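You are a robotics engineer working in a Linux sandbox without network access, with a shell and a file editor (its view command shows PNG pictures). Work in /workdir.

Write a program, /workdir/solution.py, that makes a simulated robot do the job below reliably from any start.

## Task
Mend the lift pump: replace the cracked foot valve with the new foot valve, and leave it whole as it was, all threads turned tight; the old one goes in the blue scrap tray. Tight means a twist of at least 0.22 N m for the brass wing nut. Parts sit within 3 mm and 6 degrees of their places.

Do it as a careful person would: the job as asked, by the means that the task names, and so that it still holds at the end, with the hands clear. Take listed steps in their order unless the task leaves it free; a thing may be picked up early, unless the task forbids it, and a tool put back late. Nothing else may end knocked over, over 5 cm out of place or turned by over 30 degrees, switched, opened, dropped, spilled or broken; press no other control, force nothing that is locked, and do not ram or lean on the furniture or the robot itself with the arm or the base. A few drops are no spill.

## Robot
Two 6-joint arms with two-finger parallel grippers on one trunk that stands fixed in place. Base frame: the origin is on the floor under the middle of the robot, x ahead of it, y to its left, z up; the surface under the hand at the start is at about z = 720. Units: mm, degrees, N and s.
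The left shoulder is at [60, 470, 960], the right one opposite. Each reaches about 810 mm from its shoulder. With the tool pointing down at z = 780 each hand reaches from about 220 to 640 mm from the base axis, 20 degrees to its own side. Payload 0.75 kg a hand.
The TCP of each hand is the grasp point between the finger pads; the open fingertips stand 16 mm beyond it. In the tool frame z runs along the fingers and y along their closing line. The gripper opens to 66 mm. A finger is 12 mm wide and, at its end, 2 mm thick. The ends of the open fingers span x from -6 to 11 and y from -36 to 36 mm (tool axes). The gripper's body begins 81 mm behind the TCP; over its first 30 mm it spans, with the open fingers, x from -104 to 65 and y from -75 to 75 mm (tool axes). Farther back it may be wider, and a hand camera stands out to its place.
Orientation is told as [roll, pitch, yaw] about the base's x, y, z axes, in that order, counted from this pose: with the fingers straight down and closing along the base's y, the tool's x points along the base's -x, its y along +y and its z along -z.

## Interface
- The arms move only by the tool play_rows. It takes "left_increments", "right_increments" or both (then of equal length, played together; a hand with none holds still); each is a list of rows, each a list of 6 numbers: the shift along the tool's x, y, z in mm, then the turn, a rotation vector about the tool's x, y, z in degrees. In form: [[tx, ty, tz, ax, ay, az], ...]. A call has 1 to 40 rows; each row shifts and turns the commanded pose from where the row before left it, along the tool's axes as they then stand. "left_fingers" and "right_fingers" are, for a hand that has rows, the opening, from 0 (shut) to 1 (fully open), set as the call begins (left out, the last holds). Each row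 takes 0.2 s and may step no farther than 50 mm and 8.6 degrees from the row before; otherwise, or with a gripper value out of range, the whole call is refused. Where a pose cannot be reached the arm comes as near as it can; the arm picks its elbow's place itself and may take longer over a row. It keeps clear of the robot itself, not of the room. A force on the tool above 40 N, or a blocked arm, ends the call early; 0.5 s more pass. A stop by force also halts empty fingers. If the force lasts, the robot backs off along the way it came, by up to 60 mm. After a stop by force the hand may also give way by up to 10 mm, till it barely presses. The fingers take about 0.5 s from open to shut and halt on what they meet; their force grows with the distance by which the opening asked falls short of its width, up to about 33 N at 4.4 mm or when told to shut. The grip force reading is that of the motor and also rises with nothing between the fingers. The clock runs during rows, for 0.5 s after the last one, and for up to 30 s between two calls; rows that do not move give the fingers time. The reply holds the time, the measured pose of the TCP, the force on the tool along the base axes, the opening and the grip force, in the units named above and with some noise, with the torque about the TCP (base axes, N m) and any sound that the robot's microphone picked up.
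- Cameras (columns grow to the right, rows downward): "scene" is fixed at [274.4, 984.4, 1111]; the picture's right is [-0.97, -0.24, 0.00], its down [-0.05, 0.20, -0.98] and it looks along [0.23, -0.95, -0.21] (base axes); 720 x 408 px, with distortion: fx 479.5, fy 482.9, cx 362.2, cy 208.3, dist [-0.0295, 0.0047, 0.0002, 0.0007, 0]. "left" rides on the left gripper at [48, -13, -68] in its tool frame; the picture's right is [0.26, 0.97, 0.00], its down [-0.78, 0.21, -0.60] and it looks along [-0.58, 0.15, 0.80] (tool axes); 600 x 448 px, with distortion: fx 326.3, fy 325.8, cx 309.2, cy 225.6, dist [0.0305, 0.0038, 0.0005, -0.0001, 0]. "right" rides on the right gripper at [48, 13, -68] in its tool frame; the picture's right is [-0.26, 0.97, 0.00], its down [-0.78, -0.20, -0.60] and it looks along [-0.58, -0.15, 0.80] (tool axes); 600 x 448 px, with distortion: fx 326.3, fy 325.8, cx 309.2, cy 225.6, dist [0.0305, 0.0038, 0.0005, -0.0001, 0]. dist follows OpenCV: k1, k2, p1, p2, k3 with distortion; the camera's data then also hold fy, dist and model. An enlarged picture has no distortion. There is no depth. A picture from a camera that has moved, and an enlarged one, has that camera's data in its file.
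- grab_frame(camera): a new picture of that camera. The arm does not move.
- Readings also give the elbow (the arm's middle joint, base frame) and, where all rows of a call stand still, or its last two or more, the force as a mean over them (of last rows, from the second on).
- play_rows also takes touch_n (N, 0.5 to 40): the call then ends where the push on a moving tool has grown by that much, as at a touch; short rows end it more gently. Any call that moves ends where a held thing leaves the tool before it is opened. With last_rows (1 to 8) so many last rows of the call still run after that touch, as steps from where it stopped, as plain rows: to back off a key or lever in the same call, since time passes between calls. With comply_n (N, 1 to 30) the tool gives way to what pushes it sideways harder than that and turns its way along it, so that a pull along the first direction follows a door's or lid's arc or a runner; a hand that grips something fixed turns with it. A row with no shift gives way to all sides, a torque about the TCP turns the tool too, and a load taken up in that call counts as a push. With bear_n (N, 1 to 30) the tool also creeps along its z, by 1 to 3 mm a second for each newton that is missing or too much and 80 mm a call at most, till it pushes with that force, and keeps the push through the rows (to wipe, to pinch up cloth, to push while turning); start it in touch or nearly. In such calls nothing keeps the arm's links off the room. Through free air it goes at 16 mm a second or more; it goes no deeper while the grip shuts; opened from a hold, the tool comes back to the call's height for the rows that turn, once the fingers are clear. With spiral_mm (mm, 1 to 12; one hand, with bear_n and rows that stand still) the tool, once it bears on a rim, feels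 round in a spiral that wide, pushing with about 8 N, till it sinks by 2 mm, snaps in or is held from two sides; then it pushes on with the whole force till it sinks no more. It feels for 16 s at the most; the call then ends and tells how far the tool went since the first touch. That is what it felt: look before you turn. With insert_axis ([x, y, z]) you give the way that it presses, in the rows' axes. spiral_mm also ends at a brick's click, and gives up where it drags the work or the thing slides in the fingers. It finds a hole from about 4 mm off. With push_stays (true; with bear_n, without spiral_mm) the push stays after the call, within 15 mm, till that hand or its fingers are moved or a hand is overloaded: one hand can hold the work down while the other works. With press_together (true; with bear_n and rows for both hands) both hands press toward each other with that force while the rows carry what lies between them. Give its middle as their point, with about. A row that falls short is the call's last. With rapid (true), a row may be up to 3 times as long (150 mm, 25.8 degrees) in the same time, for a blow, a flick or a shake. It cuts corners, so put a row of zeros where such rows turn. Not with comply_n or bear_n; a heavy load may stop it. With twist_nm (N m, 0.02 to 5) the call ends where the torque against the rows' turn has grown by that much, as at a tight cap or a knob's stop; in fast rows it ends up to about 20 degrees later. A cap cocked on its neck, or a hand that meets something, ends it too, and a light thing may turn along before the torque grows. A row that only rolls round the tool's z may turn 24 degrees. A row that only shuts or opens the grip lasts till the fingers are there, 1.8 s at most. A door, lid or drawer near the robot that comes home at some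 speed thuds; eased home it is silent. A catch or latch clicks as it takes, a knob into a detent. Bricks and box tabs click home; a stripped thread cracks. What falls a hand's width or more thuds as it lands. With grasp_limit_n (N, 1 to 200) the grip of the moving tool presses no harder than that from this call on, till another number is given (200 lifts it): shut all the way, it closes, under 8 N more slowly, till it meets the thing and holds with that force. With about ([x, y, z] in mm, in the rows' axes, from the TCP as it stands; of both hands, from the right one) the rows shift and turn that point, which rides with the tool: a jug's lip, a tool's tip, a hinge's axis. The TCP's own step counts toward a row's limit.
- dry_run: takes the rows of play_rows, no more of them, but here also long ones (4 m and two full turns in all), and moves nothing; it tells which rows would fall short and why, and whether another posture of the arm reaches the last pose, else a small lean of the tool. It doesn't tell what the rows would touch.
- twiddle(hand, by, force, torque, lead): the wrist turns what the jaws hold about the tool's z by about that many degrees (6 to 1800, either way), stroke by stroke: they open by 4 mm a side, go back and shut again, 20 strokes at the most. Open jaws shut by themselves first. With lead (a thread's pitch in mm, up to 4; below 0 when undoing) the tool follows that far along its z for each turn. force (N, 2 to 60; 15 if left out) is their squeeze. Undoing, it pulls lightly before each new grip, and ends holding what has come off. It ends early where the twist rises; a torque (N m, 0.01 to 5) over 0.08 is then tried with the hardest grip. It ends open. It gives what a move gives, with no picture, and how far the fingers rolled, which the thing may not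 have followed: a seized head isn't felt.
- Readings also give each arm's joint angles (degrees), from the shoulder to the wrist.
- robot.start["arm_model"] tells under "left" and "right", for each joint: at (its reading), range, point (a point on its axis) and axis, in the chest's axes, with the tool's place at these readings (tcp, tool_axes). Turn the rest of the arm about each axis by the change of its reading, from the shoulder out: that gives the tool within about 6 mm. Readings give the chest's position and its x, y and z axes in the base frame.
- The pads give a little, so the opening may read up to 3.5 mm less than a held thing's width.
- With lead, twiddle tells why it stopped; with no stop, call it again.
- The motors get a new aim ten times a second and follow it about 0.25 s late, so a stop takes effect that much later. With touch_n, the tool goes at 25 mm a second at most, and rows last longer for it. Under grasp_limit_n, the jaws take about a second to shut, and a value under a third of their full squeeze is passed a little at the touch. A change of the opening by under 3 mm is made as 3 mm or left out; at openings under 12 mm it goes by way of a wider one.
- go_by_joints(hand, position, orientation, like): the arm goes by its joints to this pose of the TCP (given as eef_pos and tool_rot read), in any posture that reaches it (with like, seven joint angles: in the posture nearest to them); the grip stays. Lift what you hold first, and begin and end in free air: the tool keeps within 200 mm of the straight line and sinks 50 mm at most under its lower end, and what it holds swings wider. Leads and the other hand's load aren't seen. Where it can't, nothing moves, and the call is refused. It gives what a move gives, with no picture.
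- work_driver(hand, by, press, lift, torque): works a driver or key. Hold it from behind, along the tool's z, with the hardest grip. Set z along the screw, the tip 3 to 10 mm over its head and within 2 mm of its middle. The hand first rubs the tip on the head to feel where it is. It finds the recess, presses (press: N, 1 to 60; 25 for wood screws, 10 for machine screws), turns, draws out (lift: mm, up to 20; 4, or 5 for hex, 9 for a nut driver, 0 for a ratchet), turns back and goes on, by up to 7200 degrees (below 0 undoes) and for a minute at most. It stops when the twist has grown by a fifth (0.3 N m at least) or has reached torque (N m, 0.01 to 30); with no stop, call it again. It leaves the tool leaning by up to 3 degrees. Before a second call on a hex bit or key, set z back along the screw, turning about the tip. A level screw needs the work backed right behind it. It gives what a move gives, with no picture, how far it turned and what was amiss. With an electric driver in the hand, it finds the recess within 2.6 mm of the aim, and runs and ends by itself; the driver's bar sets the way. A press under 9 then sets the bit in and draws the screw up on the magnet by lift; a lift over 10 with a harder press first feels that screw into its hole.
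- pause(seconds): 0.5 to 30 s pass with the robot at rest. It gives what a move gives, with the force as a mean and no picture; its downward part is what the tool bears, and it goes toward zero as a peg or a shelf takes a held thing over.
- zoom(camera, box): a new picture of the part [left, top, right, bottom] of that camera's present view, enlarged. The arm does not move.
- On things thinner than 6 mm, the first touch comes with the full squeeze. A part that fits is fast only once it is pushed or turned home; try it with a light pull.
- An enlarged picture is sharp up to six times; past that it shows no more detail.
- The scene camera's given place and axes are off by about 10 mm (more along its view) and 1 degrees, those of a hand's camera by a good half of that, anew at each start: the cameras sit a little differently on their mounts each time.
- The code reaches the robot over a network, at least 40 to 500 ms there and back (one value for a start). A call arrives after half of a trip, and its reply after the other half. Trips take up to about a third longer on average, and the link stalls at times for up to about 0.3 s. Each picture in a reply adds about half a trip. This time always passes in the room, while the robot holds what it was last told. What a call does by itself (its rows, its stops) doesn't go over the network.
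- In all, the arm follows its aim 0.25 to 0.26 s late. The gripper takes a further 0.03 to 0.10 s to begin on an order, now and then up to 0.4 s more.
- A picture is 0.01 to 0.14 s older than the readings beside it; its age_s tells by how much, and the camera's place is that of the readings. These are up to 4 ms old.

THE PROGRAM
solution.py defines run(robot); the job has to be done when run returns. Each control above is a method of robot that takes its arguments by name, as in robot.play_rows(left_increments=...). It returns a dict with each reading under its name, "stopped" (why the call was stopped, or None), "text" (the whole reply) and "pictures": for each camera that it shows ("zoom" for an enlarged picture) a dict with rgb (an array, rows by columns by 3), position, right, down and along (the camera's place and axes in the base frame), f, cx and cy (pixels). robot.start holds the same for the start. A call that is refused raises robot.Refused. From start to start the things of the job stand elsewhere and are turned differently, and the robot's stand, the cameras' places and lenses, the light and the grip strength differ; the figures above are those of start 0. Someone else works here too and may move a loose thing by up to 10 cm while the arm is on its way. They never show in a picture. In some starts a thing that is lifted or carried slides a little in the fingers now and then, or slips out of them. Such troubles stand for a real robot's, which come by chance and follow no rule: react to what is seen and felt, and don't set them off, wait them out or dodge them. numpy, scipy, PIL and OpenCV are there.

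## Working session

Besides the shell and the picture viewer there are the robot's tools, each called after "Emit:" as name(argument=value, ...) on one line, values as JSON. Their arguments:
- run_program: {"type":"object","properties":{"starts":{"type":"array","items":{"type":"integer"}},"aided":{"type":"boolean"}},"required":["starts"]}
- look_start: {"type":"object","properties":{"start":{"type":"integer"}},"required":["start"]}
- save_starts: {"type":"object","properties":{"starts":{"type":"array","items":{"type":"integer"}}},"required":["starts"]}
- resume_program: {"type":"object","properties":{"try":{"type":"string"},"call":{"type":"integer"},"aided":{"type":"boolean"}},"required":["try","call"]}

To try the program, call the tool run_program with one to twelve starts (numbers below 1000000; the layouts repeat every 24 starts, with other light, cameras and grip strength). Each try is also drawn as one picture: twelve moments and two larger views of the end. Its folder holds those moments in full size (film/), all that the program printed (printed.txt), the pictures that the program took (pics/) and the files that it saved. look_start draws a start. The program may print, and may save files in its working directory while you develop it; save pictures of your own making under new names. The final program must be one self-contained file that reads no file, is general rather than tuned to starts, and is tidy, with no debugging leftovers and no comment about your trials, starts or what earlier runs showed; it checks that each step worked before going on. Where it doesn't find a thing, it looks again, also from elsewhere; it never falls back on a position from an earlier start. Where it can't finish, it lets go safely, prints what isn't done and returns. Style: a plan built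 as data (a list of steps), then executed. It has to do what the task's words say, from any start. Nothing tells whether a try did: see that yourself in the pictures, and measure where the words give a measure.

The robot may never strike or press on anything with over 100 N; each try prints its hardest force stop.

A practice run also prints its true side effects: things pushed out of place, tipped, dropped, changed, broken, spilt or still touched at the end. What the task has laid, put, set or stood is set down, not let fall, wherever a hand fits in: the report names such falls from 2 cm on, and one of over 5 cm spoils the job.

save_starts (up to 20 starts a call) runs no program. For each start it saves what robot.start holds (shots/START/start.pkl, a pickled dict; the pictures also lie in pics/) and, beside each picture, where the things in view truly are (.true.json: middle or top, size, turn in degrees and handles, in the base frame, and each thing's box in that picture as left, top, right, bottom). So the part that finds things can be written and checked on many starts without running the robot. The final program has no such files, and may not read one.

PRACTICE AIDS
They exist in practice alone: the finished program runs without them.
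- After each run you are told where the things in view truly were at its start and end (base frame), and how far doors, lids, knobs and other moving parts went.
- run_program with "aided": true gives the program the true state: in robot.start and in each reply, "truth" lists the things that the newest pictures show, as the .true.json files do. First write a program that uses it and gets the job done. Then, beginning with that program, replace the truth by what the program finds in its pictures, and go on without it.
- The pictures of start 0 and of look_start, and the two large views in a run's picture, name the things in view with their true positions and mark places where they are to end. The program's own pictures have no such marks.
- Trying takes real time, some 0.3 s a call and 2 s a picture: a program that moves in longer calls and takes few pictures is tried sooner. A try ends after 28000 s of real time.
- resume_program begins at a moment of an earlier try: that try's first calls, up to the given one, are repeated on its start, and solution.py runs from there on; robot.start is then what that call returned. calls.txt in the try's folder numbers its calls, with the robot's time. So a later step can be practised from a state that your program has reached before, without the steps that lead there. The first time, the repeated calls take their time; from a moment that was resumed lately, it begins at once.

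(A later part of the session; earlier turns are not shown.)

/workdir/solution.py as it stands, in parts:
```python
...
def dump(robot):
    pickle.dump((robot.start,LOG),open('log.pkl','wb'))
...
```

```bash
cd /workdir; mkdir -p src; cat > src/a_geom.py <<'E'
import cv2
import numpy as np
from scipy.spatial import ConvexHull
from scipy.spatial.transform import Rotation as Rot

# ---------------------------------------------------------------- poses (4 x 4; mm and degrees)

DOWN = np.diag([-1.0, 1.0, -1.0, 1.0])


def pose(shift=(0, 0, 0), turn=(0, 0, 0)):
    T = np.eye(4)
    T[:3, :3] = Rot.from_rotvec(turn, degrees=True).as_matrix()
    T[:3, 3] = shift
    return T


def nudge(x):
    return pose(x[:3], x[3:6])


def upright(x, y, z, yaw=0.0):
    return pose((x, y, z), (0, 0, yaw))


def inv(T):
    out = np.eye(4)
    out[:3, :3] = T[:3, :3].T
    out[:3, 3] = -T[:3, :3].T @ T[:3, 3]
    return out


def apply(T, points):
    return np.asarray(points, float) @ T[:3, :3].T + T[:3, 3]


def turn_of(T):
    return Rot.from_matrix(T[:3, :3]).as_rotvec(degrees=True)


def six(T):
    return np.r_[T[:3, 3], turn_of(T)]


def yaw_of(T):
    """Heading of the y axis, counted from the world's y; good for parts and for the tool."""
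    return np.degrees(np.arctan2(-T[0, 1], T[1, 1]))


def lean_of(T):
    return np.degrees(np.arccos(min(1.0, abs(T[2, 2]))))


def wrap(angle, period=360.0):
    return (angle + period / 2) % period - period / 2


def shifted(T, shift):
    return pose(shift) @ T


def norm(v):
    return np.linalg.norm(v, axis=-1)


def ramp(x, low, high):
    return np.clip((x - low) / (high - low), 0, 1)


# ---------------------------------------------------------------- shapes

NONE, WOOD, GREEN, BRASS, RED, STEEL, LEATHER, BLUE, DARK, PAPER = range(10)


class Hull:
    """A convex lump of one paint. One painted NONE is a hole in the other lumps of its part."""

    def __init__(self, points, paint, traced=True):
        self.points, self.paint, self.traced = np.asarray(points, float), paint, traced
        hull = ConvexHull(self.points)
        planes, face = np.unique(np.round(hull.equations, 5) + 0.0, axis=0, return_inverse=True)
        self.normals, self.offsets = planes[:, :3], -planes[:, 3]
        self.middle = (self.points.min(0) + self.points.max(0)) / 2
        self.radius = norm(self.points - self.middle).max()
        edges = np.array([(*np.delete(hull.simplices[i], k), face[i], face[j])
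                          for i, near in enumerate(hull.neighbors) for k, j in enumerate(near) if j > i])
        bend = np.sum(self.normals[edges[:, 2]] * self.normals[edges[:, 3]], 1)
        self.edges, self.sharp = edges[bend < 0.99999], bend[bend < 0.99999] < 0.8

    def span(self, eye, rays):
        """Distances at which unit rays from the eye enter and leave."""
        enter, leave = np.full(len(rays), np.inf), np.full(len(rays), -np.inf)
        to = self.middle - eye
        near = np.nonzero(to @ to - (rays @ to) ** 2 < self.radius ** 2)[0]
        slope = rays[near] @ self.normals.T
        t = (self.offsets - self.normals @ eye) / np.where(np.abs(slope) < 1e-12, 1e-12, slope)
        enter[near] = np.where(slope < 0, t, 0).max(1, initial=0)
        leave[near] = np.where(slope >= 0, t, 1e9).min(1, initial=1e9)
        return enter, leave

    def outline(self, eye):
        """The edges that can show as lines from the eye, as pairs of point numbers."""
        front = (self.normals @ eye > self.offsets)[self.edges[:, 2:]]
        shown = (front[:, 0] != front[:, 1]) | (self.sharp & (front[:, 0] | (self.paint == NONE)))
        return self.edges[shown, :2]


def ring(r, z, at=(0, 0), n=48):
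    a = np.arange(n) * 2 * np.pi / n
    r *= 2 / (1 + np.cos(np.pi / n))
    return np.c_[at[0] + r * np.cos(a), at[1] + r * np.sin(a), np.full(n, z)]


def turned(profile, paint, at=(0, 0), n=48, traced=True):
    return Hull(np.vstack([ring(r, z, at, n) for r, z in profile]), paint, traced)


def drum(r, z0, z1, paint, at=(0, 0), n=48, traced=True):
    return turned([(r, z0), (r, z1)], paint, at, n, traced)


def prism(corners, z0, z1, paint, traced=True):
    return Hull([(x, y, z) for x, y in corners for z in (z0, z1)], paint, traced)


def rounded(half_x, half_y, r, z):
    return np.vstack([ring(r, z, (sx * (half_x - r), sy * (half_y - r)), 16) for sx in (1, -1) for sy in (1, -1)])


def pipe(a, b, r, paint, traced=True):
    R = Rot.align_vectors([np.subtract(b, a)], [[0, 0, 1]])[0].as_matrix()
    return Hull(np.vstack([ring(r, 0, n=24) @ R.T + end for end in (a, b)]), paint, traced)


def cast(bodies, rays):
    """Depth, paint and body number of the first hit of each ray; bodies are (hulls, pose in the camera)."""
    depth, paint, who = np.full(len(rays), np.inf), np.zeros(len(rays), int), np.full(len(rays), -1)
    for i, (hulls, T) in enumerate(bodies):
        eye, local = inv(T)[:3, 3], rays @ T[:3, :3]
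        holes = [h.span(eye, local) for h in hulls if h.paint == NONE]
        for h in hulls:
            if h.paint == NONE:
                continue
            enter, leave = h.span(eye, local)
            for hole_in, hole_out in holes + holes[-2::-1]:
                enter = np.where((hole_in <= enter + 0.05) & (enter < hole_out), hole_out, enter)
            hit = (enter < leave - 0.05) & (enter < depth)
            depth[hit], paint[hit], who[hit] = enter[hit], h.paint, i
    return depth, paint, who
E
cat > src/b_model.py <<'E'


# ---------------------------------------------------------------- the pump's parts
# The world frame is the pump's: origin on the table under its axis, the spout toward -x, the tie rods on y.
# A part's own origin is the middle of its underside.

TABLE_Z = 720.0
ROD_Y, ROD_TOP = 52.0, 161.5
SIDES = (1, -1)
DIMS = dict(px=65, py=100, ph=20, pc=1.5, fr=37.9, fz=49, seat_r=28.8, seat_z=36, lx0=-62.8, lx1=-40.7, ly0=-50.2, ly1=10, rodz=161.5,
            br=27.9, bore=23, sz=68, sx=50, sx2=69, sz2=56, sr=9, hr=28.9, er=12.9, gr=12.9, gz=23, gh=6, eh=5, web0=25, web1=10,
            kr=17.9, knr=11.9, kz0=16, kz1=19.5, kz2=31.2, ktr=10.6, nr=9.5, nz=12.3, nh=4, wt=2.5, w1=13, w2=20, w3=22, wz3=20, w4=18, wz4=8,
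            vr=27, vz=4, vb=11, pr=22.5, pz=14, prod=5, tx=50, ty=65, tr=14, tw=3, tz=28, tb=3)


def make_shapes(d):
    g = type("d", (), d)
    valve = [drum(g.vr, 0, g.vz, LEATHER), turned([(g.vb, g.vz), (g.vb, 21.5), (g.vb - 1.5, 23)], BRASS, n=32)]
    wing = [(8, 2), (8, 12), (g.w1, 25), (g.w2, 25), (g.w3, g.wz3), (g.w4, g.wz4), (12, 2)]
    nut = [drum(g.nr, 0, g.nz, BRASS, n=32), drum(g.nh, 0, g.nz, NONE, n=24),
           *[Hull([(x, s * y, z) for x in (-g.wt, g.wt) for y, z in wing], BRASS) for s in SIDES]]
    return {
        "base": [Hull([(sx * (g.px - c), sy * (g.py - c), z) for sx in SIDES for sy in SIDES
                       for c, z in ((0, 0), (0, g.ph - g.pc), (g.pc, g.ph))], WOOD),
                 prism([(g.lx0, g.ly0), (g.lx1, g.ly0), (g.lx1, g.ly1), (g.lx0, g.ly1)], g.ph - 1, g.ph + 0.1, PAPER),
                 drum(g.fr, g.ph, g.fz, GREEN), drum(g.seat_r, g.seat_z, g.fz, NONE),
                 pipe((35, 0, 30), (85, 0, 30), 7, BRASS, traced=False),
                 *[Hull(np.vstack([ring(9, z, (0, s * ROD_Y), 24) for z in (20, 32)]
                                  + [[(x, s * 28, z) for x in (-22, 22) for z in (20, 32)]]), GREEN, traced=False)
                   for s in SIDES],
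                 *[drum(4, 32, g.rodz, STEEL, (0, s * ROD_Y), 24) for s in SIDES]],
        "old valve": valve,
        "new valve": valve,
        "barrel": [drum(g.br, 0, 100, GREEN), drum(g.bore, 0, 100, NONE),
                   pipe((-26, 0, g.sz), (-g.sx, 0, g.sz), g.sr, GREEN),
                   pipe((-g.sx + 2, 0, g.sz), (-g.sx2, 0, g.sz2), g.sr, GREEN)],
        "plunger": [drum(g.pr, 0, g.pz, LEATHER), drum(g.prod, g.pz, 131, STEEL, n=24)],
        "head": [drum(g.hr, 0, 12, GREEN), *[drum(g.er, 0, 12, GREEN, (0, s * ROD_Y), 32) for s in SIDES],
                 prism([(-g.web1, -52), (g.web1, -52), (g.web0, 0), (g.web1, 52), (-g.web1, 52), (-g.web0, 0)], 0, 12, GREEN),
                 drum(g.gr, 12, g.gz, BRASS, n=32), drum(g.gh, 0, g.gz, NONE, n=24),
                 *[drum(g.eh, 0, 12, NONE, (0, s * ROD_Y), 24) for s in SIDES]],
        "left nut": nut,
        "right nut": nut,
        "knob": [drum(g.knr, 0, g.kz0, RED),
                 turned([(g.knr, g.kz0), (g.kr, g.kz1), (g.kr, g.kz2), (g.ktr, 37)], RED)],
        "tray": [Hull(np.vstack([rounded(g.tx - g.tb, g.ty - g.tb, g.tr - g.tb, 0), rounded(g.tx, g.ty, g.tr, 4), rounded(g.tx, g.ty, g.tr, g.tz)]), BLUE)],
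    }


SHAPES = make_shapes(DIMS)
SEATS = {"old valve": upright(0, 0, 36), "new valve": upright(0, 0, 36), "barrel": upright(0, 0, 40),
         "plunger": upright(0, 0, 59), "head": upright(0, 0, 140), "left nut": upright(0, ROD_Y, 152),
         "right nut": upright(0, -ROD_Y, 152), "knob": upright(0, 0, 174)}

# The fingertips stand 16 mm beyond the TCP, and their middle lies a little toward the camera.
TIP = np.array([3.5, 0.0, 16.0])
FULL_OPENING = 66.0


def finger_shape(side):
    def section(up):
        return [(x, side * y, 16 - up) for x in (-1.44 - 0.37 * up, 8.46 + 0.2 * up)
                for y in (-0.2 + 0.1 * up, 1.6 + 0.43 * up)]
    knuckle = [(14 + 15 * np.cos(a), side * y, -47 + 15 * np.sin(a))
               for a in np.arange(12) * np.pi / 6 for y in (8, 25)]
    return [Hull(section(0) + section(48), DARK),
            Hull(knuckle + section(48) + [(-30, side * 8, -55), (-30, side * 28, -55)], DARK, traced=False)]


FINGERS = {side: finger_shape(side) for side in SIDES}


def finger_bodies(mount, opening):
    return [(FINGERS[s], inv(mount) @ pose((0, s * opening / 2, 0))) for s in SIDES]
E
cat > src/c_view.py <<'E'


# ---------------------------------------------------------------- pictures

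def paint_maps(image):
    """How much each pixel looks like each paint, after taking out the colour cast."""
    log, light = np.log(image + 6), image.mean(2)
    rg, gb = log[..., 0] - log[..., 1], log[..., 1] - log[..., 2]
    pale = (light > np.percentile(light, 60)) & (np.abs(rg) < 0.35) & (np.abs(gb) < 0.35)
    if pale.sum() > 200:
        rg, gb = rg - np.median(rg[pale]), gb - np.median(gb[pale])
    light = light / np.percentile(light, 85)
    grey = ramp(np.hypot(rg, gb), 0.3, 0.16)
    maps = np.zeros((10, *light.shape), np.float32)
    maps[GREEN] = ramp(rg, -0.12, -0.35) * ramp(gb, -0.12, 0.02)
    maps[BLUE] = ramp(gb, -0.15, -0.4) * ramp(rg, -0.05, -0.25)
    maps[RED] = ramp(rg - gb, 0.3, 0.6) * ramp(rg, 0.25, 0.6)
    maps[BRASS] = ramp(gb, 0.2, 0.5) * ramp(gb - rg, 0.1, 0.35) * ramp(rg, -0.1, 0.05)
    maps[WOOD] = ramp(rg, 0.12, 0.35) * ramp(rg - gb, 0.6, 0.35) * ramp(rg - gb, -0.3, -0.1)
    maps[LEATHER] = ramp(rg, 0.12, 0.3) * ramp(gb, 0.12, 0.35)
    maps[DARK] = grey * ramp(light, 0.55, 0.4)
    maps[PAPER] = grey * ramp(light, 0.4, 0.6)
    maps[STEEL] = grey
    return maps


class View:
    """A picture without distortion, its paint maps and the camera pose that came with it."""

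    def __init__(self, picture):
        self.focal = np.array([picture["f"], picture.get("fy", picture["f"])], float)
        self.centre = np.array([picture["cx"], picture["cy"]], float)
        self.rgb = np.ascontiguousarray(picture["rgb"])
        self.size = np.array(self.rgb.shape[1::-1])
        if picture.get("dist") is not None:
            K = np.vstack([np.c_[np.diag(self.focal), self.centre], [0, 0, 1]])
            grid = cv2.initUndistortRectifyMap(K, np.array(picture["dist"], float), None, K,
                                               self.rgb.shape[1::-1], cv2.CV_32FC1)
            self.rgb = cv2.remap(self.rgb, *grid, cv2.INTER_CUBIC, borderMode=cv2.BORDER_REPLICATE)
        axes = np.array([picture["right"], picture["down"], picture["along"]], float).T
        self.given = pose(picture["position"], Rot.from_matrix(axes).as_rotvec(degrees=True))
        self.image = cv2.GaussianBlur(self.rgb.astype(np.float32), (0, 0), 0.6)
        self.maps = paint_maps(self.image)

    def project(self, points):
        return points[..., :2] / np.maximum(points[..., 2:], 1) * self.focal + self.centre

    def rays(self, pixels):
        rays = np.c_[(pixels - self.centre) / self.focal, np.ones(len(pixels))]
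        return rays / norm(rays)[:, None]

    def inside(self, pixels, margin=5):
        return np.all((pixels > margin) & (pixels < self.size - 1 - margin), -1)


def sample(image, pixels):
    pixels = pixels.astype(np.float32)
    return cv2.remap(image, pixels[..., 0], pixels[..., 1], cv2.INTER_LINEAR, borderMode=cv2.BORDER_REPLICATE)


class Outline:
    """Points along the lines where the first `traced` bodies should show a change of paint."""

    def __init__(self, view, bodies, traced, spacing=4.0):
        found = [np.zeros((0, 7))]
        for i, (hulls, T) in enumerate(bodies[:traced]):
            eye = inv(T)[:3, 3]
            for h in hulls:
                if not h.traced:
                    continue
                a, b = h.points[h.outline(eye).T]
                length = norm(view.project(apply(T, a)) - view.project(apply(T, b))).clip(1e-6, 1500) / spacing
                run = np.r_[0, np.cumsum(length)]
                at = np.arange(0.5, run[-1])
                k = np.searchsorted(run, at) - 1
                along = (b - a)[k]
                found.append(np.c_[a[k] + along * ((at - run[k]) / length[k])[:, None],
                                   along / norm(along)[:, None], np.full(len(k), i)])
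        found = np.vstack(found)
        self.points, self.who = found[:, :3], found[:, 6].astype(int)
        seen = self.placed(bodies)
        pixels = view.project(seen)
        across = (view.project(self.placed(bodies, 0.1 * found[:, 3:6])) - pixels)[:, ::-1] * [1, -1]
        across /= norm(across)[:, None] + 1e-9
        k = np.nonzero((seen[:, 2] > 15) & view.inside(pixels))[0]
        probes = np.vstack([pixels[k] + d * across[k] for d in (0, -0.4, 0.4, -2, 2)])
        depth, paint, _ = (a.reshape(5, -1) for a in cast(bodies, view.rays(probes)))
        far = norm(seen[k])
        clear = ((depth[0] > far - 0.6) & (depth[1:3].min(0) < far + 4)
                 & (paint[1] != paint[2]) & (paint[1] == paint[3]) & (paint[2] == paint[4]))
        k = k[clear]
        self.points, self.who, self.pixels, self.across = self.points[k], self.who[k], pixels[k], across[k]
        self.before, self.after = paint[1][clear], paint[2][clear]
        self.view, self.targets, self.matched = view, self.pixels, np.zeros(len(k), bool)

    def placed(self, bodies, offset=0.0):
        T = np.array([T for _, T in bodies])[self.who]
        return np.einsum("nij,nj->ni", T[:, :3, :3], self.points + offset) + T[:, :3, 3]

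    def match(self, reach):
        """Seeks, across each line, the place where the picture shows the expected change."""
        t = np.arange(-reach - 3, reach + 3.01, 0.5)
        path = self.pixels[:, None] + t[None, :, None] * self.across[:, None]
        likeness = np.zeros(path.shape[:2], np.float32)
        for paint in set(self.before) | set(self.after):
            sign = (self.before == paint) * 1.0 - (self.after == paint)
            likeness += sign[:, None] * sample(self.view.maps[paint], path) * (0.3 if paint == STEEL else 1.0)
        n = len(t) - 12
        change = sum(likeness[:, 6 - j:6 - j + n] - likeness[:, 6 + j:6 + j + n] for j in range(2, 7)) / 5
        colour = sample(self.view.image, path)
        step = norm(colour[:, 7:7 + n] - colour[:, 5:5 + n])
        peak = np.zeros(step.shape, bool)
        peak[:, 1:-1] = (step[:, 1:-1] >= step[:, :-2]) & (step[:, 1:-1] > step[:, 2:])
        merit = peak * change.clip(0, 1) * np.sqrt(step) * np.exp(-0.5 * (t[6:-6] / reach) ** 2)
        i, j = np.arange(len(step)), merit.argmax(1).clip(1, n - 2)
        left, top, right = step[i, j - 1], step[i, j], step[i, j + 1]
        offset = t[6 + j] + 0.25 * np.clip((left - right) / np.minimum(left - 2 * top + right, -1e-3), -1, 1)
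        self.targets = self.pixels + offset[:, None] * self.across
        self.matched = peak[i, j] & (change[i, j] > 0.25) & (top > 4)

    def misses(self, bodies):
        return np.sum((self.view.project(self.placed(bodies)) - self.targets) * self.across, 1)


class Fit:
    """Moves bodies till their outlines lie on the picture's.

    place(x) gives the bodies for the unknowns x, which are scaled so that each is 0 +- 1 beforehand.
    """

    def __init__(self, view, place, traced, x, reaches):
        self.x, self.cov = np.array(x, float), np.eye(len(x))
        for reach in reaches:
            self.outline = line = Outline(view, place(self.x), traced, 4.0 if reach < 10 else 6.0)
            if len(line.who) < 8:
                break
            line.match(reach)
            miss = line.misses(place(self.x))
            J = np.array([line.misses(place(self.x + d)) - miss for d in np.eye(len(x)) * 1e-3]).T * 1e3
            move = np.zeros(len(x))
            for scale in reach * np.array([0.6, 0.45, 0.35, 0.25]):
                weight = line.matched / (1 + ((miss + J @ move) / scale) ** 2) / max(1.5, scale) ** 2
                self.cov = np.linalg.inv(J.T @ (J * weight[:, None]) + np.eye(len(x)))
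                move = -self.cov @ (J.T @ (weight * miss) + self.x)
            self.x = self.x + move
        self.bodies = place(self.x)
        self.hits = line.matched & (np.abs(line.misses(self.bodies)) < 1.3)

    def count(self, body=None):
        """How many of a body's points were looked for, and how many were found."""
        own = np.ones(len(self.hits), bool) if body is None else self.outline.who == body
        return int(own.sum()), int(self.hits[own].sum())

    def share(self, body=None):
        sought, found = self.count(body)
        return found / (sought + 5)
E
cat > src/d_arm.py <<'E'


# ---------------------------------------------------------------- the arm

class Trouble(Exception):
    """A step did not work."""


class Chain:
    """The arm's six joints as the robot describes them."""
    USED = [0, 1, 3, 4, 5, 6]

    def __init__(self, start, hand):
        model, chest = start["arm_model"][hand], np.array(start["chest position"], float)
        self.zero = np.array(model["at"])[self.USED]
        self.points = np.array(model["point"])[self.USED] + chest
        self.axes = np.array(model["axis"])[self.USED]
        self.axes /= norm(self.axes)[:, None]
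        self.tool = pose(model["tcp"] + chest, Rot.from_matrix(np.array(model["tool_axes"]).T).as_rotvec(degrees=True))

    def forward(self, q):
        """The tool's pose and how it moves with each joint, per degree."""
        T, points, axes = np.eye(4), [], []
        turns = Rot.from_rotvec(self.axes * (q - self.zero)[:, None], degrees=True).as_matrix()
        for point, axis, R in zip(self.points, self.axes, turns):
            points.append(apply(T, point))
            axes.append(T[:3, :3] @ axis)
            joint = np.eye(4)
            joint[:3, :3], joint[:3, 3] = R, point - R @ point
            T = T @ joint
        T = T @ self.tool
        return T, np.vstack([np.radians(np.cross(axes, T[:3, 3] - points)).T, np.transpose(axes)])

    def inverse(self, goal, q):
        for _ in range(20):
            T, J = self.forward(q)
            step = np.linalg.solve(J.T @ J + 1e-4 * np.eye(6), J.T @ gap(T, goal))
            q = q + step / max(1.0, np.abs(step).max() / 20)
            if np.abs(step).max() < 1e-3:
                break
        return q


def gap(T, goal):
    return np.r_[goal[:3, 3] - T[:3, 3], turn_of(goal @ inv(T))]


class Calibration:
    """A Kalman filter for where the hand and its camera truly are, given the joint readings."""
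    STAND, ZEROS, SAG, MOUNT, LOCAL = slice(0, 6), slice(6, 11), slice(11, 14), slice(14, 20), slice(20, 26)
    LOCAL_SPREAD = np.array([0.6, 0.6, 0.6, 0.2, 0.2, 0.2])

    def __init__(self, chain, pump, mount, mount_cov):
        self.chain, self.stand0, self.mount0 = chain, inv(pump), mount
        self.x = np.zeros(26)
        self.cov = np.diag(np.r_[25, 25, 4, 0.3, 0.3, 6, 1, 1.5, 2.5, 2.5, 2.5, 0.4, 0.4, 0.4,
                                 np.zeros(6), self.LOCAL_SPREAD] ** 2)
        self.cov[self.MOUNT, self.MOUNT] = mount_cov
        self.last_q = None

    def tool(self, q, x=None):
        x = self.x if x is None else x
        lever = self.chain.forward(q)[1][2, [1, 2, 4]] / 8
        bent = q + np.r_[0, x[self.ZEROS]]
        bent[[1, 2, 4]] += x[self.SAG] * lever
        return nudge(x[self.STAND]) @ self.stand0 @ self.chain.forward(bent)[0] @ nudge(x[self.LOCAL])

    def mount(self, x=None):
        return self.mount0 @ nudge((self.x if x is None else x)[self.MOUNT])

    def camera(self, q, x=None):
        return self.tool(q, x) @ self.mount(x)

    def joints(self, goal, q):
        """The readings at which the tool will truly be at the goal."""
        for _ in range(3):
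            q = self.chain.inverse(self.chain.forward(q)[0] @ inv(self.tool(q)) @ goal, q)
        return q

    def expect(self, q):
        """The camera's pose at these readings, and a root of its covariance."""
        kept = 0.0 if self.last_q is None else np.exp(-0.05 - np.abs(q - self.last_q).max() / 25)
        fade = np.r_[np.ones(20), np.full(6, kept)]
        self.x, self.cov, self.last_q = self.x * fade, self.cov * np.outer(fade, fade), q
        self.cov[self.LOCAL, self.LOCAL] += np.diag(self.LOCAL_SPREAD ** 2) * (1 - kept ** 2)
        camera = self.camera(q)
        self.slopes = np.array([six(inv(camera) @ self.camera(q, self.x + d)) for d in np.eye(26) * 1e-3]).T * 1e3
        self.root = np.linalg.cholesky(self.slopes @ self.cov @ self.slopes.T)
        return camera, self.root

    def learn(self, x, cov):
        """Takes in what a picture said of the pose last expected, in units of that root."""
        gain = self.cov @ np.linalg.solve(self.root, self.slopes).T
        self.x = self.x + gain @ x
        self.cov = self.cov - gain @ (np.eye(6) - cov) @ gain.T


class Arm:
    """Moves one arm to true poses. Its joints stick within a band, so each is led by that much."""
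    BAND = np.array([0.33, 0.72, 0.5, 0.12, 0.2, 0.3])
    DROOP = np.array([0.0, -0.75, 0.4, 0.0, -0.45, 0.0])

    def __init__(self, robot, hand):
        self.robot, self.hand = robot, hand
        self.chain = Chain(robot.start, hand)
        self.calibration = None
        self.read(robot.start)
        self.aim, self.droop = self.q.copy(), self.DROOP.copy()
        self.given_mount = inv(self.chain.forward(self.q)[0]) @ View(robot.start["pictures"][hand]).given

    def read(self, reply):
        self.reply = reply
        T = np.eye(4)
        T[:3, :3] = Rot.from_euler("xyz", self.reading("tool_rot"), degrees=True).as_matrix()
        T = shifted(T @ DOWN, self.reading("eef_pos"))
        q = self.reading("joint angles")[Chain.USED]
        there, J = self.chain.forward(q)
        weight = np.array([0.5, 0.5, 0.5, 0.7, 0.7, 0.7])
        self.q = q + np.linalg.lstsq(np.vstack([J * weight[:, None], np.eye(6)]),
                                     np.r_[gap(there, T) * weight, np.zeros(6)], rcond=None)[0]

    def reading(self, name):
        return np.array(self.reply[f"{self.hand}_{name}"], float)

    @property
    def opening(self):
        return float(self.reading("grip_width"))

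    @property
    def tool(self):
        return self.calibration.tool(self.q)

    def picture(self):
        """A new view of the hand's camera, and the joint readings that go with it."""
        view = View(self.robot.grab_frame(camera=self.hand)["pictures"][self.hand])
        return view, self.chain.inverse(view.given @ inv(self.given_mount), self.q)

    def play(self, aims, opening=None, **options):
        """Plays rows through these joint aims. Gives why it stopped, if it did."""
        if opening is not None:
            options[f"{self.hand}_fingers"] = float(np.clip(opening / FULL_OPENING, 0, 1))
        rows, last, steps = [], self.aim, []
        for aim in aims:
            whole = six(inv(self.chain.forward(last)[0]) @ self.chain.forward(aim)[0])
            most = 23.0 if np.abs(aim - last)[:5].max() < 1e-9 else 8.0
            n = max(1, int(np.ceil(max(norm(whole[:3]) / 45, norm(whole[3:]) / most))))
            steps += list(np.linspace(last, aim, n + 1)[1:])
            last = aim
        poses = [self.chain.forward(q)[0] for q in [self.aim] + steps]
        rows = [np.round(six(inv(a) @ b), 5).tolist() for a, b in zip(poses, poses[1:])]
        for first in range(0, len(rows), 40):
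            self.read(self.robot.play_rows(**{f"{self.hand}_increments": rows[first:first + 40]}, **options))
            self.aim = steps[min(first + 40, len(steps)) - 1]
            if self.reply["stopped"]:
                self.aim = self.q.copy()
                return self.reply["stopped"]
        return None

    def path(self, goals, speed):
        """Joint readings along straight lines through the goals, a row apart, easing in and out."""
        q, T, path = self.q, self.tool, []
        for goal in goals:
            way = gap(T, goal)
            roll = self.roll_for(goal) - q[5]
            spin = wrap(yaw_of(goal) - yaw_of(T))
            spin += 360 * np.round((roll * self.spin_sign - spin) / 360)
            tilt = turn_of(upright(0, 0, 0, -spin) @ goal @ inv(T))
            n = int(np.ceil(max(norm(way[:3]) / (speed * 0.2), abs(spin) / 7, norm(tilt) / 3, 1e-3) * 1.25))
            t = np.arange(1, n + 1) / n
            for s in t - 0.4 * np.sin(2 * np.pi * t) / (2 * np.pi):
                between = upright(0, 0, 0, spin * s) @ pose(turn=tilt * s) @ T
                between[:3, 3] = T[:3, 3] + way[:3] * s
                q = self.calibration.joints(between, q)
                path.append(q)
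            T = goal
        return np.array(path)

    @property
    def spin_sign(self):
        """+1 if the last joint's reading grows as the tool turns left, seen from above."""
        return np.sign(self.chain.forward(self.q)[1][5, 5])

    def roll_for(self, goal):
        """The last joint's reading at a goal, within its range."""
        turned_back = upright(0, 0, 0, yaw_of(self.tool) - yaw_of(goal)) @ goal
        turned_back[:3, 3] = goal[:3, 3]
        q = self.calibration.joints(turned_back, self.q)
        return wrap(q[5] + self.spin_sign * (yaw_of(goal) - yaw_of(self.tool)))

    def lead(self, path):
        """Aims for a path, each joint led by its band in the way it goes, and the ways in which they end."""
        aims, way, anchor = [], np.zeros(6), self.q.copy()
        for k, q in enumerate(path):
            ahead = path[min(k + 1, len(path) - 1)] - anchor
            way = np.where(np.abs(ahead) > 0.04, np.sign(ahead), way)
            anchor = np.where(np.abs(ahead) > 0.04, q, anchor)
            aims.append(q + self.droop + way * self.BAND)
        return aims, way

    def move(self, *goals, speed=120.0, opening=None, free=True, **options):
        """Goes through the goals. In free air it learns how far the joints hang back."""
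        aims, way = self.lead(self.path(goals, speed))
        stopped = self.play(aims + [aims[-1]], opening, **options)
        if free and stopped:
            raise Trouble(f"the arm was stopped: {stopped}")
        if free:
            self.droop += np.abs(way) * 0.75 * (self.aim - self.q - self.droop - way * self.BAND)
        return stopped

    def settle(self, goal, within=0.4, height=1.0, tries=8):
        """Creeps up to a goal in free air till the readings agree with it."""
        for _ in range(tries):
            off = gap(self.tool, goal)
            if norm(off[:2]) < within and abs(off[2]) < height and norm(off[3:]) < 0.5:
                return True
            self.move(goal, speed=60)
        return False

    def grip(self, opening):
        self.play([self.aim] * 3, opening)
        return self.opening
E
cat > dev.py <<'E'
# development helpers: logging proxy, overlays
import pickle, os, sys
OUT=open('log.txt','w') if os.getcwd()!='/workdir' else sys.stdout
def log(*a):
    print(*[np.round(x,2) if isinstance(x,(np.ndarray,float,np.floating)) else x for x in a],file=OUT,flush=True)
np.set_printoptions(suppress=True,linewidth=200,precision=2)
class Proxy:
    def __init__(s,robot): s.r=robot; s.start=robot.start; s.Refused=robot.Refused; s.n=0; s.truth={}; s.calls=[]; s.see(robot.start)
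    def see(s,r):
        for t in r.get('truth') or []:
            if 'centre' in t: s.truth.setdefault(t['name'],[]).append(t)
    def __getattr__(s,name):
        def f(**k):
            r=getattr(s.r,name)(**k); s.n+=1; s.truth={} if r.get('truth') else s.truth; s.see(r)
            s.calls.append((name,k,{a:b for a,b in r.items() if a!='pictures'}))
            extra=[l for l in r['text'].split('\n') if not l.startswith(('left_','right_','chest','clock','left joints','right joints','taken'))]
            if extra and name!='zoom': log(f'   [{s.n}] {name}:',' | '.join(extra))
            return r
        return f
def draw(fit,s=1):
    l=fit.outline; im=cv2.resize(l.view.rgb[...,::-1],None,fx=s,fy=s,interpolation=cv2.INTER_CUBIC)
    for u,ok in zip(l.view.project(l.placed(fit.bodies)),fit.hits):
        cv2.circle(im,tuple(np.round(((u+.5)*s-.5)*16).astype(int)),12,(255,255,0) if ok else (255,0,255),-1,cv2.LINE_AA,4)
    return im
def wire(view,bodies,s=2,im=None):
    if im is None: im=cv2.resize(view.rgb[...,::-1],None,fx=s,fy=s,interpolation=cv2.INTER_CUBIC)
    for hulls,T in bodies:
        o=inv(T)[:3,3]
        for h in hulls:
            a,b=h.points[h.outline(o).T]
            if not len(a) or h.paint==DARK: continue
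            P=np.vstack([p+(q-p)*np.linspace(0,1,2+int(np.linalg.norm(q-p)*1.0))[:,None] for p,q in zip(a,b)])
            C=apply(T,P);d=np.linalg.norm(C,axis=1);k=cast(bodies,C/d[:,None])[0]>d-0.7
            for u in view.project(C[k&(C[:,2]>10)]):
                if abs(u).max()<3000: cv2.circle(im,tuple(np.round(((u+.5)*s-.5)*16).astype(int)),8,(255,255,0),-1,cv2.LINE_AA,4)
    return im
def szoom(robot,P,half,name,cam=None):
    c=cam or robot.start['pictures']['scene'];d=np.array(P)-c['position'];z=d@c['along'];u=c['cx']+c['f']*(d@c['right'])/z;v=c['cy']+c['f']*(d@c['down'])/z;h=half*c['f']/z
    r=robot.zoom(camera='scene',box=[int(max(0,u-h*1.76)),int(max(0,v-h)),int(min(720,u+h*1.76)),int(min(408,v+h))])
    cv2.imwrite(f'z{robot.n:04d}_{name}.png',r['pictures']['zoom']['rgb'][...,::-1]);return r
E
cat > src/e_work.py <<'E'


# ---------------------------------------------------------------- knowing where things are

FIXED = np.zeros(6)
SEATED = np.array([0.7, 0.7, 0.3, 0.3, 0.3, 2.0])
ON_TABLE = np.array([10.0, 10.0, 0.0, 0.0, 0.0, 10.0])
IN_HAND = np.array([2.0, 1.0, 2.0, 2.0, 4.0, 4.0])
NEAR, WIDE = (10, 6, 4, 2.5, 2), (36, 24, 16, 10, 6, 4, 2.5, 2)


def find_mount(views, nominal):
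    """Where the camera sits on the hand, from the fingers' outline at several openings."""
    mount, root = nominal, np.diag([5, 5, 9, 0.45, 0.45, 0.45])
    starts = [np.array([x, 0, z, 0, 0, 0]) for x in (0, -1.3, 1.3) for z in (0, -1.2, 1.2)]
    for view, opening in views:
        def place(x):
            return finger_bodies(mount @ nudge(root @ x), opening)
        fit = max((Fit(view, place, 2, x, WIDE) for x in starts), key=lambda f: f.count()[1])
        if fit.share() > 0.6:
            mount, root, starts = mount @ nudge(root @ fit.x), root @ np.linalg.cholesky(fit.cov), starts[:1]
    return mount, root @ root.T


def hand_at(x, y, tip_z, yaw):
    """The tool's pose with the fingers straight down and their tips at this height."""
    return upright(x, y, tip_z + TIP[2], yaw) @ DOWN


class Bench:
    """The arm, and where each part is thought to be: in the world, or in the hand."""

    def __init__(self, robot, hand, pump):
        self.arm = arm = Arm(robot, hand)
        views = [(View(robot.start["pictures"][hand]), arm.opening)]
        arm.grip(24)
        views.append((arm.picture()[0], arm.opening))
        arm.grip(FULL_OPENING)
        arm.calibration = Calibration(arm.chain, pump, *find_mount(views, arm.given_mount))
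        self.places = {name: seat.copy() for name, seat in SEATS.items() if name != "new valve"}
        self.places["base"] = np.eye(4)
        self.held, self.hold = None, None

    def place_of(self, name):
        return self.arm.tool @ self.hold if name == self.held else self.places[name]

    def look(self, loose, reaches=NEAR, shot=None, keep=True):
        """Fits the base and the named parts, each free by its six spreads, to a picture."""
        view, q = shot or self.arm.picture()
        calibration = self.arm.calibration
        camera, root = calibration.expect(q)
        mount = calibration.mount()
        loose = {**loose, "base": FIXED}
        names = list(loose) + [n for n in self.places if n not in loose and n != self.held]
        names += [self.held] if self.held and self.held not in loose else []
        spreads = np.array(list(loose.values()), float)
        fingers = finger_bodies(mount, self.arm.opening)

        def parts(x):
            moves = np.zeros(spreads.shape)
            moves[spreads > 0] = x[6:] * spreads[spreads > 0]
            out = [self.hold if n == self.held else self.places[n] for n in names]
            return [T @ nudge(m) for T, m in zip(out, moves)] + out[len(moves):]

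        def place(x):
            from_world = inv(camera @ nudge(root @ x[:6]))
            return [(SHAPES[n], (inv(mount) if n == self.held else from_world) @ T)
                    for n, T in zip(names, parts(x))] + fingers

        fit = Fit(view, place, len(loose), np.zeros(6 + np.count_nonzero(spreads)), reaches)
        fit.names = names
        if keep:
            calibration.learn(fit.x[:6], fit.cov[:6, :6])
            for name, T in zip(loose, parts(fit.x)):
                if name == self.held:
                    self.hold = T
                else:
                    self.places[name] = T
        return fit
E
cat > e1.py <<'E'
def st(b,tag):
    a=b.arm;T=a.tool
    log(f'[{a.robot.n}]',tag,'tool',T[:3,3]-[0,0,16],'yaw',yaw_of(T),'tilt',T[:2,2]*57.3,'lag',a.aim-a.q,'F',a.reading('ft_force'),'Tz',a.reading('wrist_torque')[2],'w',a.opening,a.reading('grasp_force'))
def lk(b,loose,reaches=NEAR,tag=''):
    shot=b.arm.picture();x0=b.arm.calibration.camera(shot[1])
    rec=dict(places=dict(b.places),held=b.held,hold=b.hold,opening=b.arm.opening,q=shot[1],rgb=shot[0].rgb,focal=shot[0].focal,centre=shot[0].centre,tag=tag)
    f=b.look(loose,reaches,shot)
    rec.update(camera=b.arm.calibration.camera(shot[1]),mount=b.arm.calibration.mount(),after=dict(b.places),hold_after=b.hold)
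    pickle.dump(rec,open(f'rec{b.arm.robot.n:04d}.pkl','wb'))
    log(f'[{b.arm.robot.n}] look',tag,'cam corr',six(inv(x0)@b.arm.calibration.camera(shot[1])),{n:f.count(i) for i,n in enumerate(f.names[:len(loose)+1])})
    for n in loose: log('       ',n,six(b.place_of(n)),*(['hold',six(DOWN@b.hold)] if n==b.held else []))
    cv2.imwrite(f'f{b.arm.robot.n:04d}_{tag}.png',draw(f))
    return f
def tr(robot,pump):
    for n,ts in robot.truth.items():
        if any(w in n for w in ('pump','valve','wing')):
            for t in ts: log('     truth',n,apply(inv(pump),t['centre']),t['yaw'],'tilt',t['tilt'],np.array(t['foot_top_z'])-720,t['size'])
def ckpt(b,name):
    r=b.arm.robot;b.arm.robot=None
    pickle.dump((b.__dict__,r.n,r.start['pictures']['scene']),open(f'ck_{name}.pkl','wb'));b.arm.robot=r;log('CKPT',name,r.n)
E
cat > x1.py <<'E'
def run(robot):
    robot=Proxy(robot);pump=upright(555,280,720)
    b=Bench(robot,'left',pump);a=b.arm
    log(a.calibration.mount0,np.sqrt(np.diag(a.calibration.cov)[14:20]))
    seated={n:SEATED for n in ('head','knob','left nut','right nut','barrel')}
    a.move(hand_at(-120,0,250,0));st(b,'view');lk(b,seated,WIDE)
    for x,y,z,yaw in [(-60,0,240,0),(0,60,240,-90),(0,-60,240,90),(0,0,235,0)]:
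        a.move(hand_at(x,y,z,yaw));st(b,'view');lk(b,seated,WIDE)
    log(a.calibration.x)
    g=hand_at(3.5,0,218,0)
    for i in range(6): a.move(g,speed=60);st(b,'settle')
    lk(b,seated)
    g=hand_at(3.5,0,192,0)
    a.move(g,speed=40,opening=50);st(b,'down')
    for i in range(4): a.move(g,speed=60);st(b,'settle')
    a.grip(0);st(b,'grip');lk(b,seated,tag='grip');szoom(robot,apply(pump,(0,0,190)),50,'grip')
    ckpt(b,'knobgrip')
    a.play([a.aim]*2);q0=a.q.copy();aim0=a.aim.copy()
    for dz in range(5,101,5):
        q=a.calibration.joints(hand_at(3.5,0,192+dz,0),a.q)
        s=a.play([q+a.droop]*2);st(b,f'pull {dz}')
        if dz%25==0: szoom(robot,apply(pump,(0,0,200)),80,'pull');tr(robot,pump)
        if s or a.opening<20:break
    szoom(robot,apply(pump,(0,0,200)),80,'pull');tr(robot,pump)
E
cat src/*.py dev.py e1.py x1.py > solution.py
```

```text
(no output)
```

Emit:
run_program(starts=[0], aided=true)

```text
start 0: the program crashed; ended at 43 s after 28 calls; force stops 0; side effects: lift knob is still touched; picture: runs/008_start0/film.png
truly, at the start (base frame, mm): new foot valve middle [396.0, 290.0, 732.0], turned -60.0 degrees; pump barrel middle [532.0, 280.0, 810.0], turned -90.0 degrees; pump plunger middle [555.0, 280.0, 844.0], turned -90.0 degrees; pump head middle [555.0, 280.0, 872.0], turned -90.0 degrees; brass wing nut middle [555.0, 332.0, 884.0], turned -90.0 degrees; brass wing nut middle [555.0, 228.0, 884.0], turned -90.0 degrees; red pump knob middle [555.0, 280.0, 913.0], turned -90.0 degrees; brass bush middle [375.0, -546.0, 731.0], turned -90.0 degrees; brass bush middle [445.0, -540.0, 731.0], turned -90.0 degrees; pale roller middle [570.0, -547.0, 793.0], turned -90.0 degrees; brass bush middle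 [375.0, -614.0, 731.0], turned -90.0 degrees; brass bush middle [445.0, -608.0, 731.0], turned -90.0 degrees; pale roller middle [570.0, -625.0, 793.0], turned -90.0 degrees; brass bush middle [445.0, -676.0, 731.0], turned -90.0 degrees; brass bush middle [375.0, -682.0, 731.0], turned -90.0 degrees; roller holder middle [570.0, -625.0, 734.0], turned -90.0 degrees
truly, at the end (base frame, mm): new foot valve middle [396.0, 290.0, 732.0], turned -60.0 degrees; pump barrel middle [532.0, 280.0, 810.0], turned -90.0 degrees; pump plunger middle [555.0, 280.0, 844.0], turned -90.0 degrees; pump head middle [555.0, 280.0, 872.0], turned -90.0 degrees; brass wing nut middle [555.0, 332.0, 884.0], turned -90.0 degrees; brass wing nut middle [555.0, 228.0, 884.0], turned -90.0 degrees; red pump knob middle [555.0, 280.0, 913.0], turned -90.0 degrees; leaflet middle [775.0, 307.0, 853.0], turned -95.0 degrees; brass bush middle [375.0, -546.0, 731.0], turned -90.0 degrees; brass bush middle [445.0, -540.0, 731.0], turned -90.0 degrees; pale roller middle [570.0, -547.0, 793.0], turned -90.0 degrees; brass bush middle [375.0, -614.0, 731.0], turned -90.0 degrees; brass bush middle [445.0, -608.0, 731.0], turned -90.0 degrees; pale roller middle [570.0, -625.0, 793.0], turned -90.0 degrees; brass bush middle [445.0, -676.0, 731.0], turned -90.0 degrees; brass bush middle [375.0, -682.0, 731.0], turned -90.0 degrees
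Traceback (most recent call last):
  File "solution.py", line 756, in run
    ckpt(b,'knobgrip')
    ~~~~^^^^^^^^^^^^^^
  File "solution.py", line 739, in ckpt
    pickle.dump((b.__dict__,r.n,r.start['pictures']['scene']),open(f'ck_{name}.pkl','wb'));b.arm.robot=r;log('CKPT',name,r.n)
    ~~~~~~~~~~~^^^^^^^^^^^^^^^^^^^^^^^^^^^^^^^^^^^^^^^^^^^^^^^^^^^^^^^^^^^^^^^^^^^^^^^^^^^
_pickle.PicklingError: Can't pickle <class '<run_path>.Arm'>: import of module '<run_path>' failed
```

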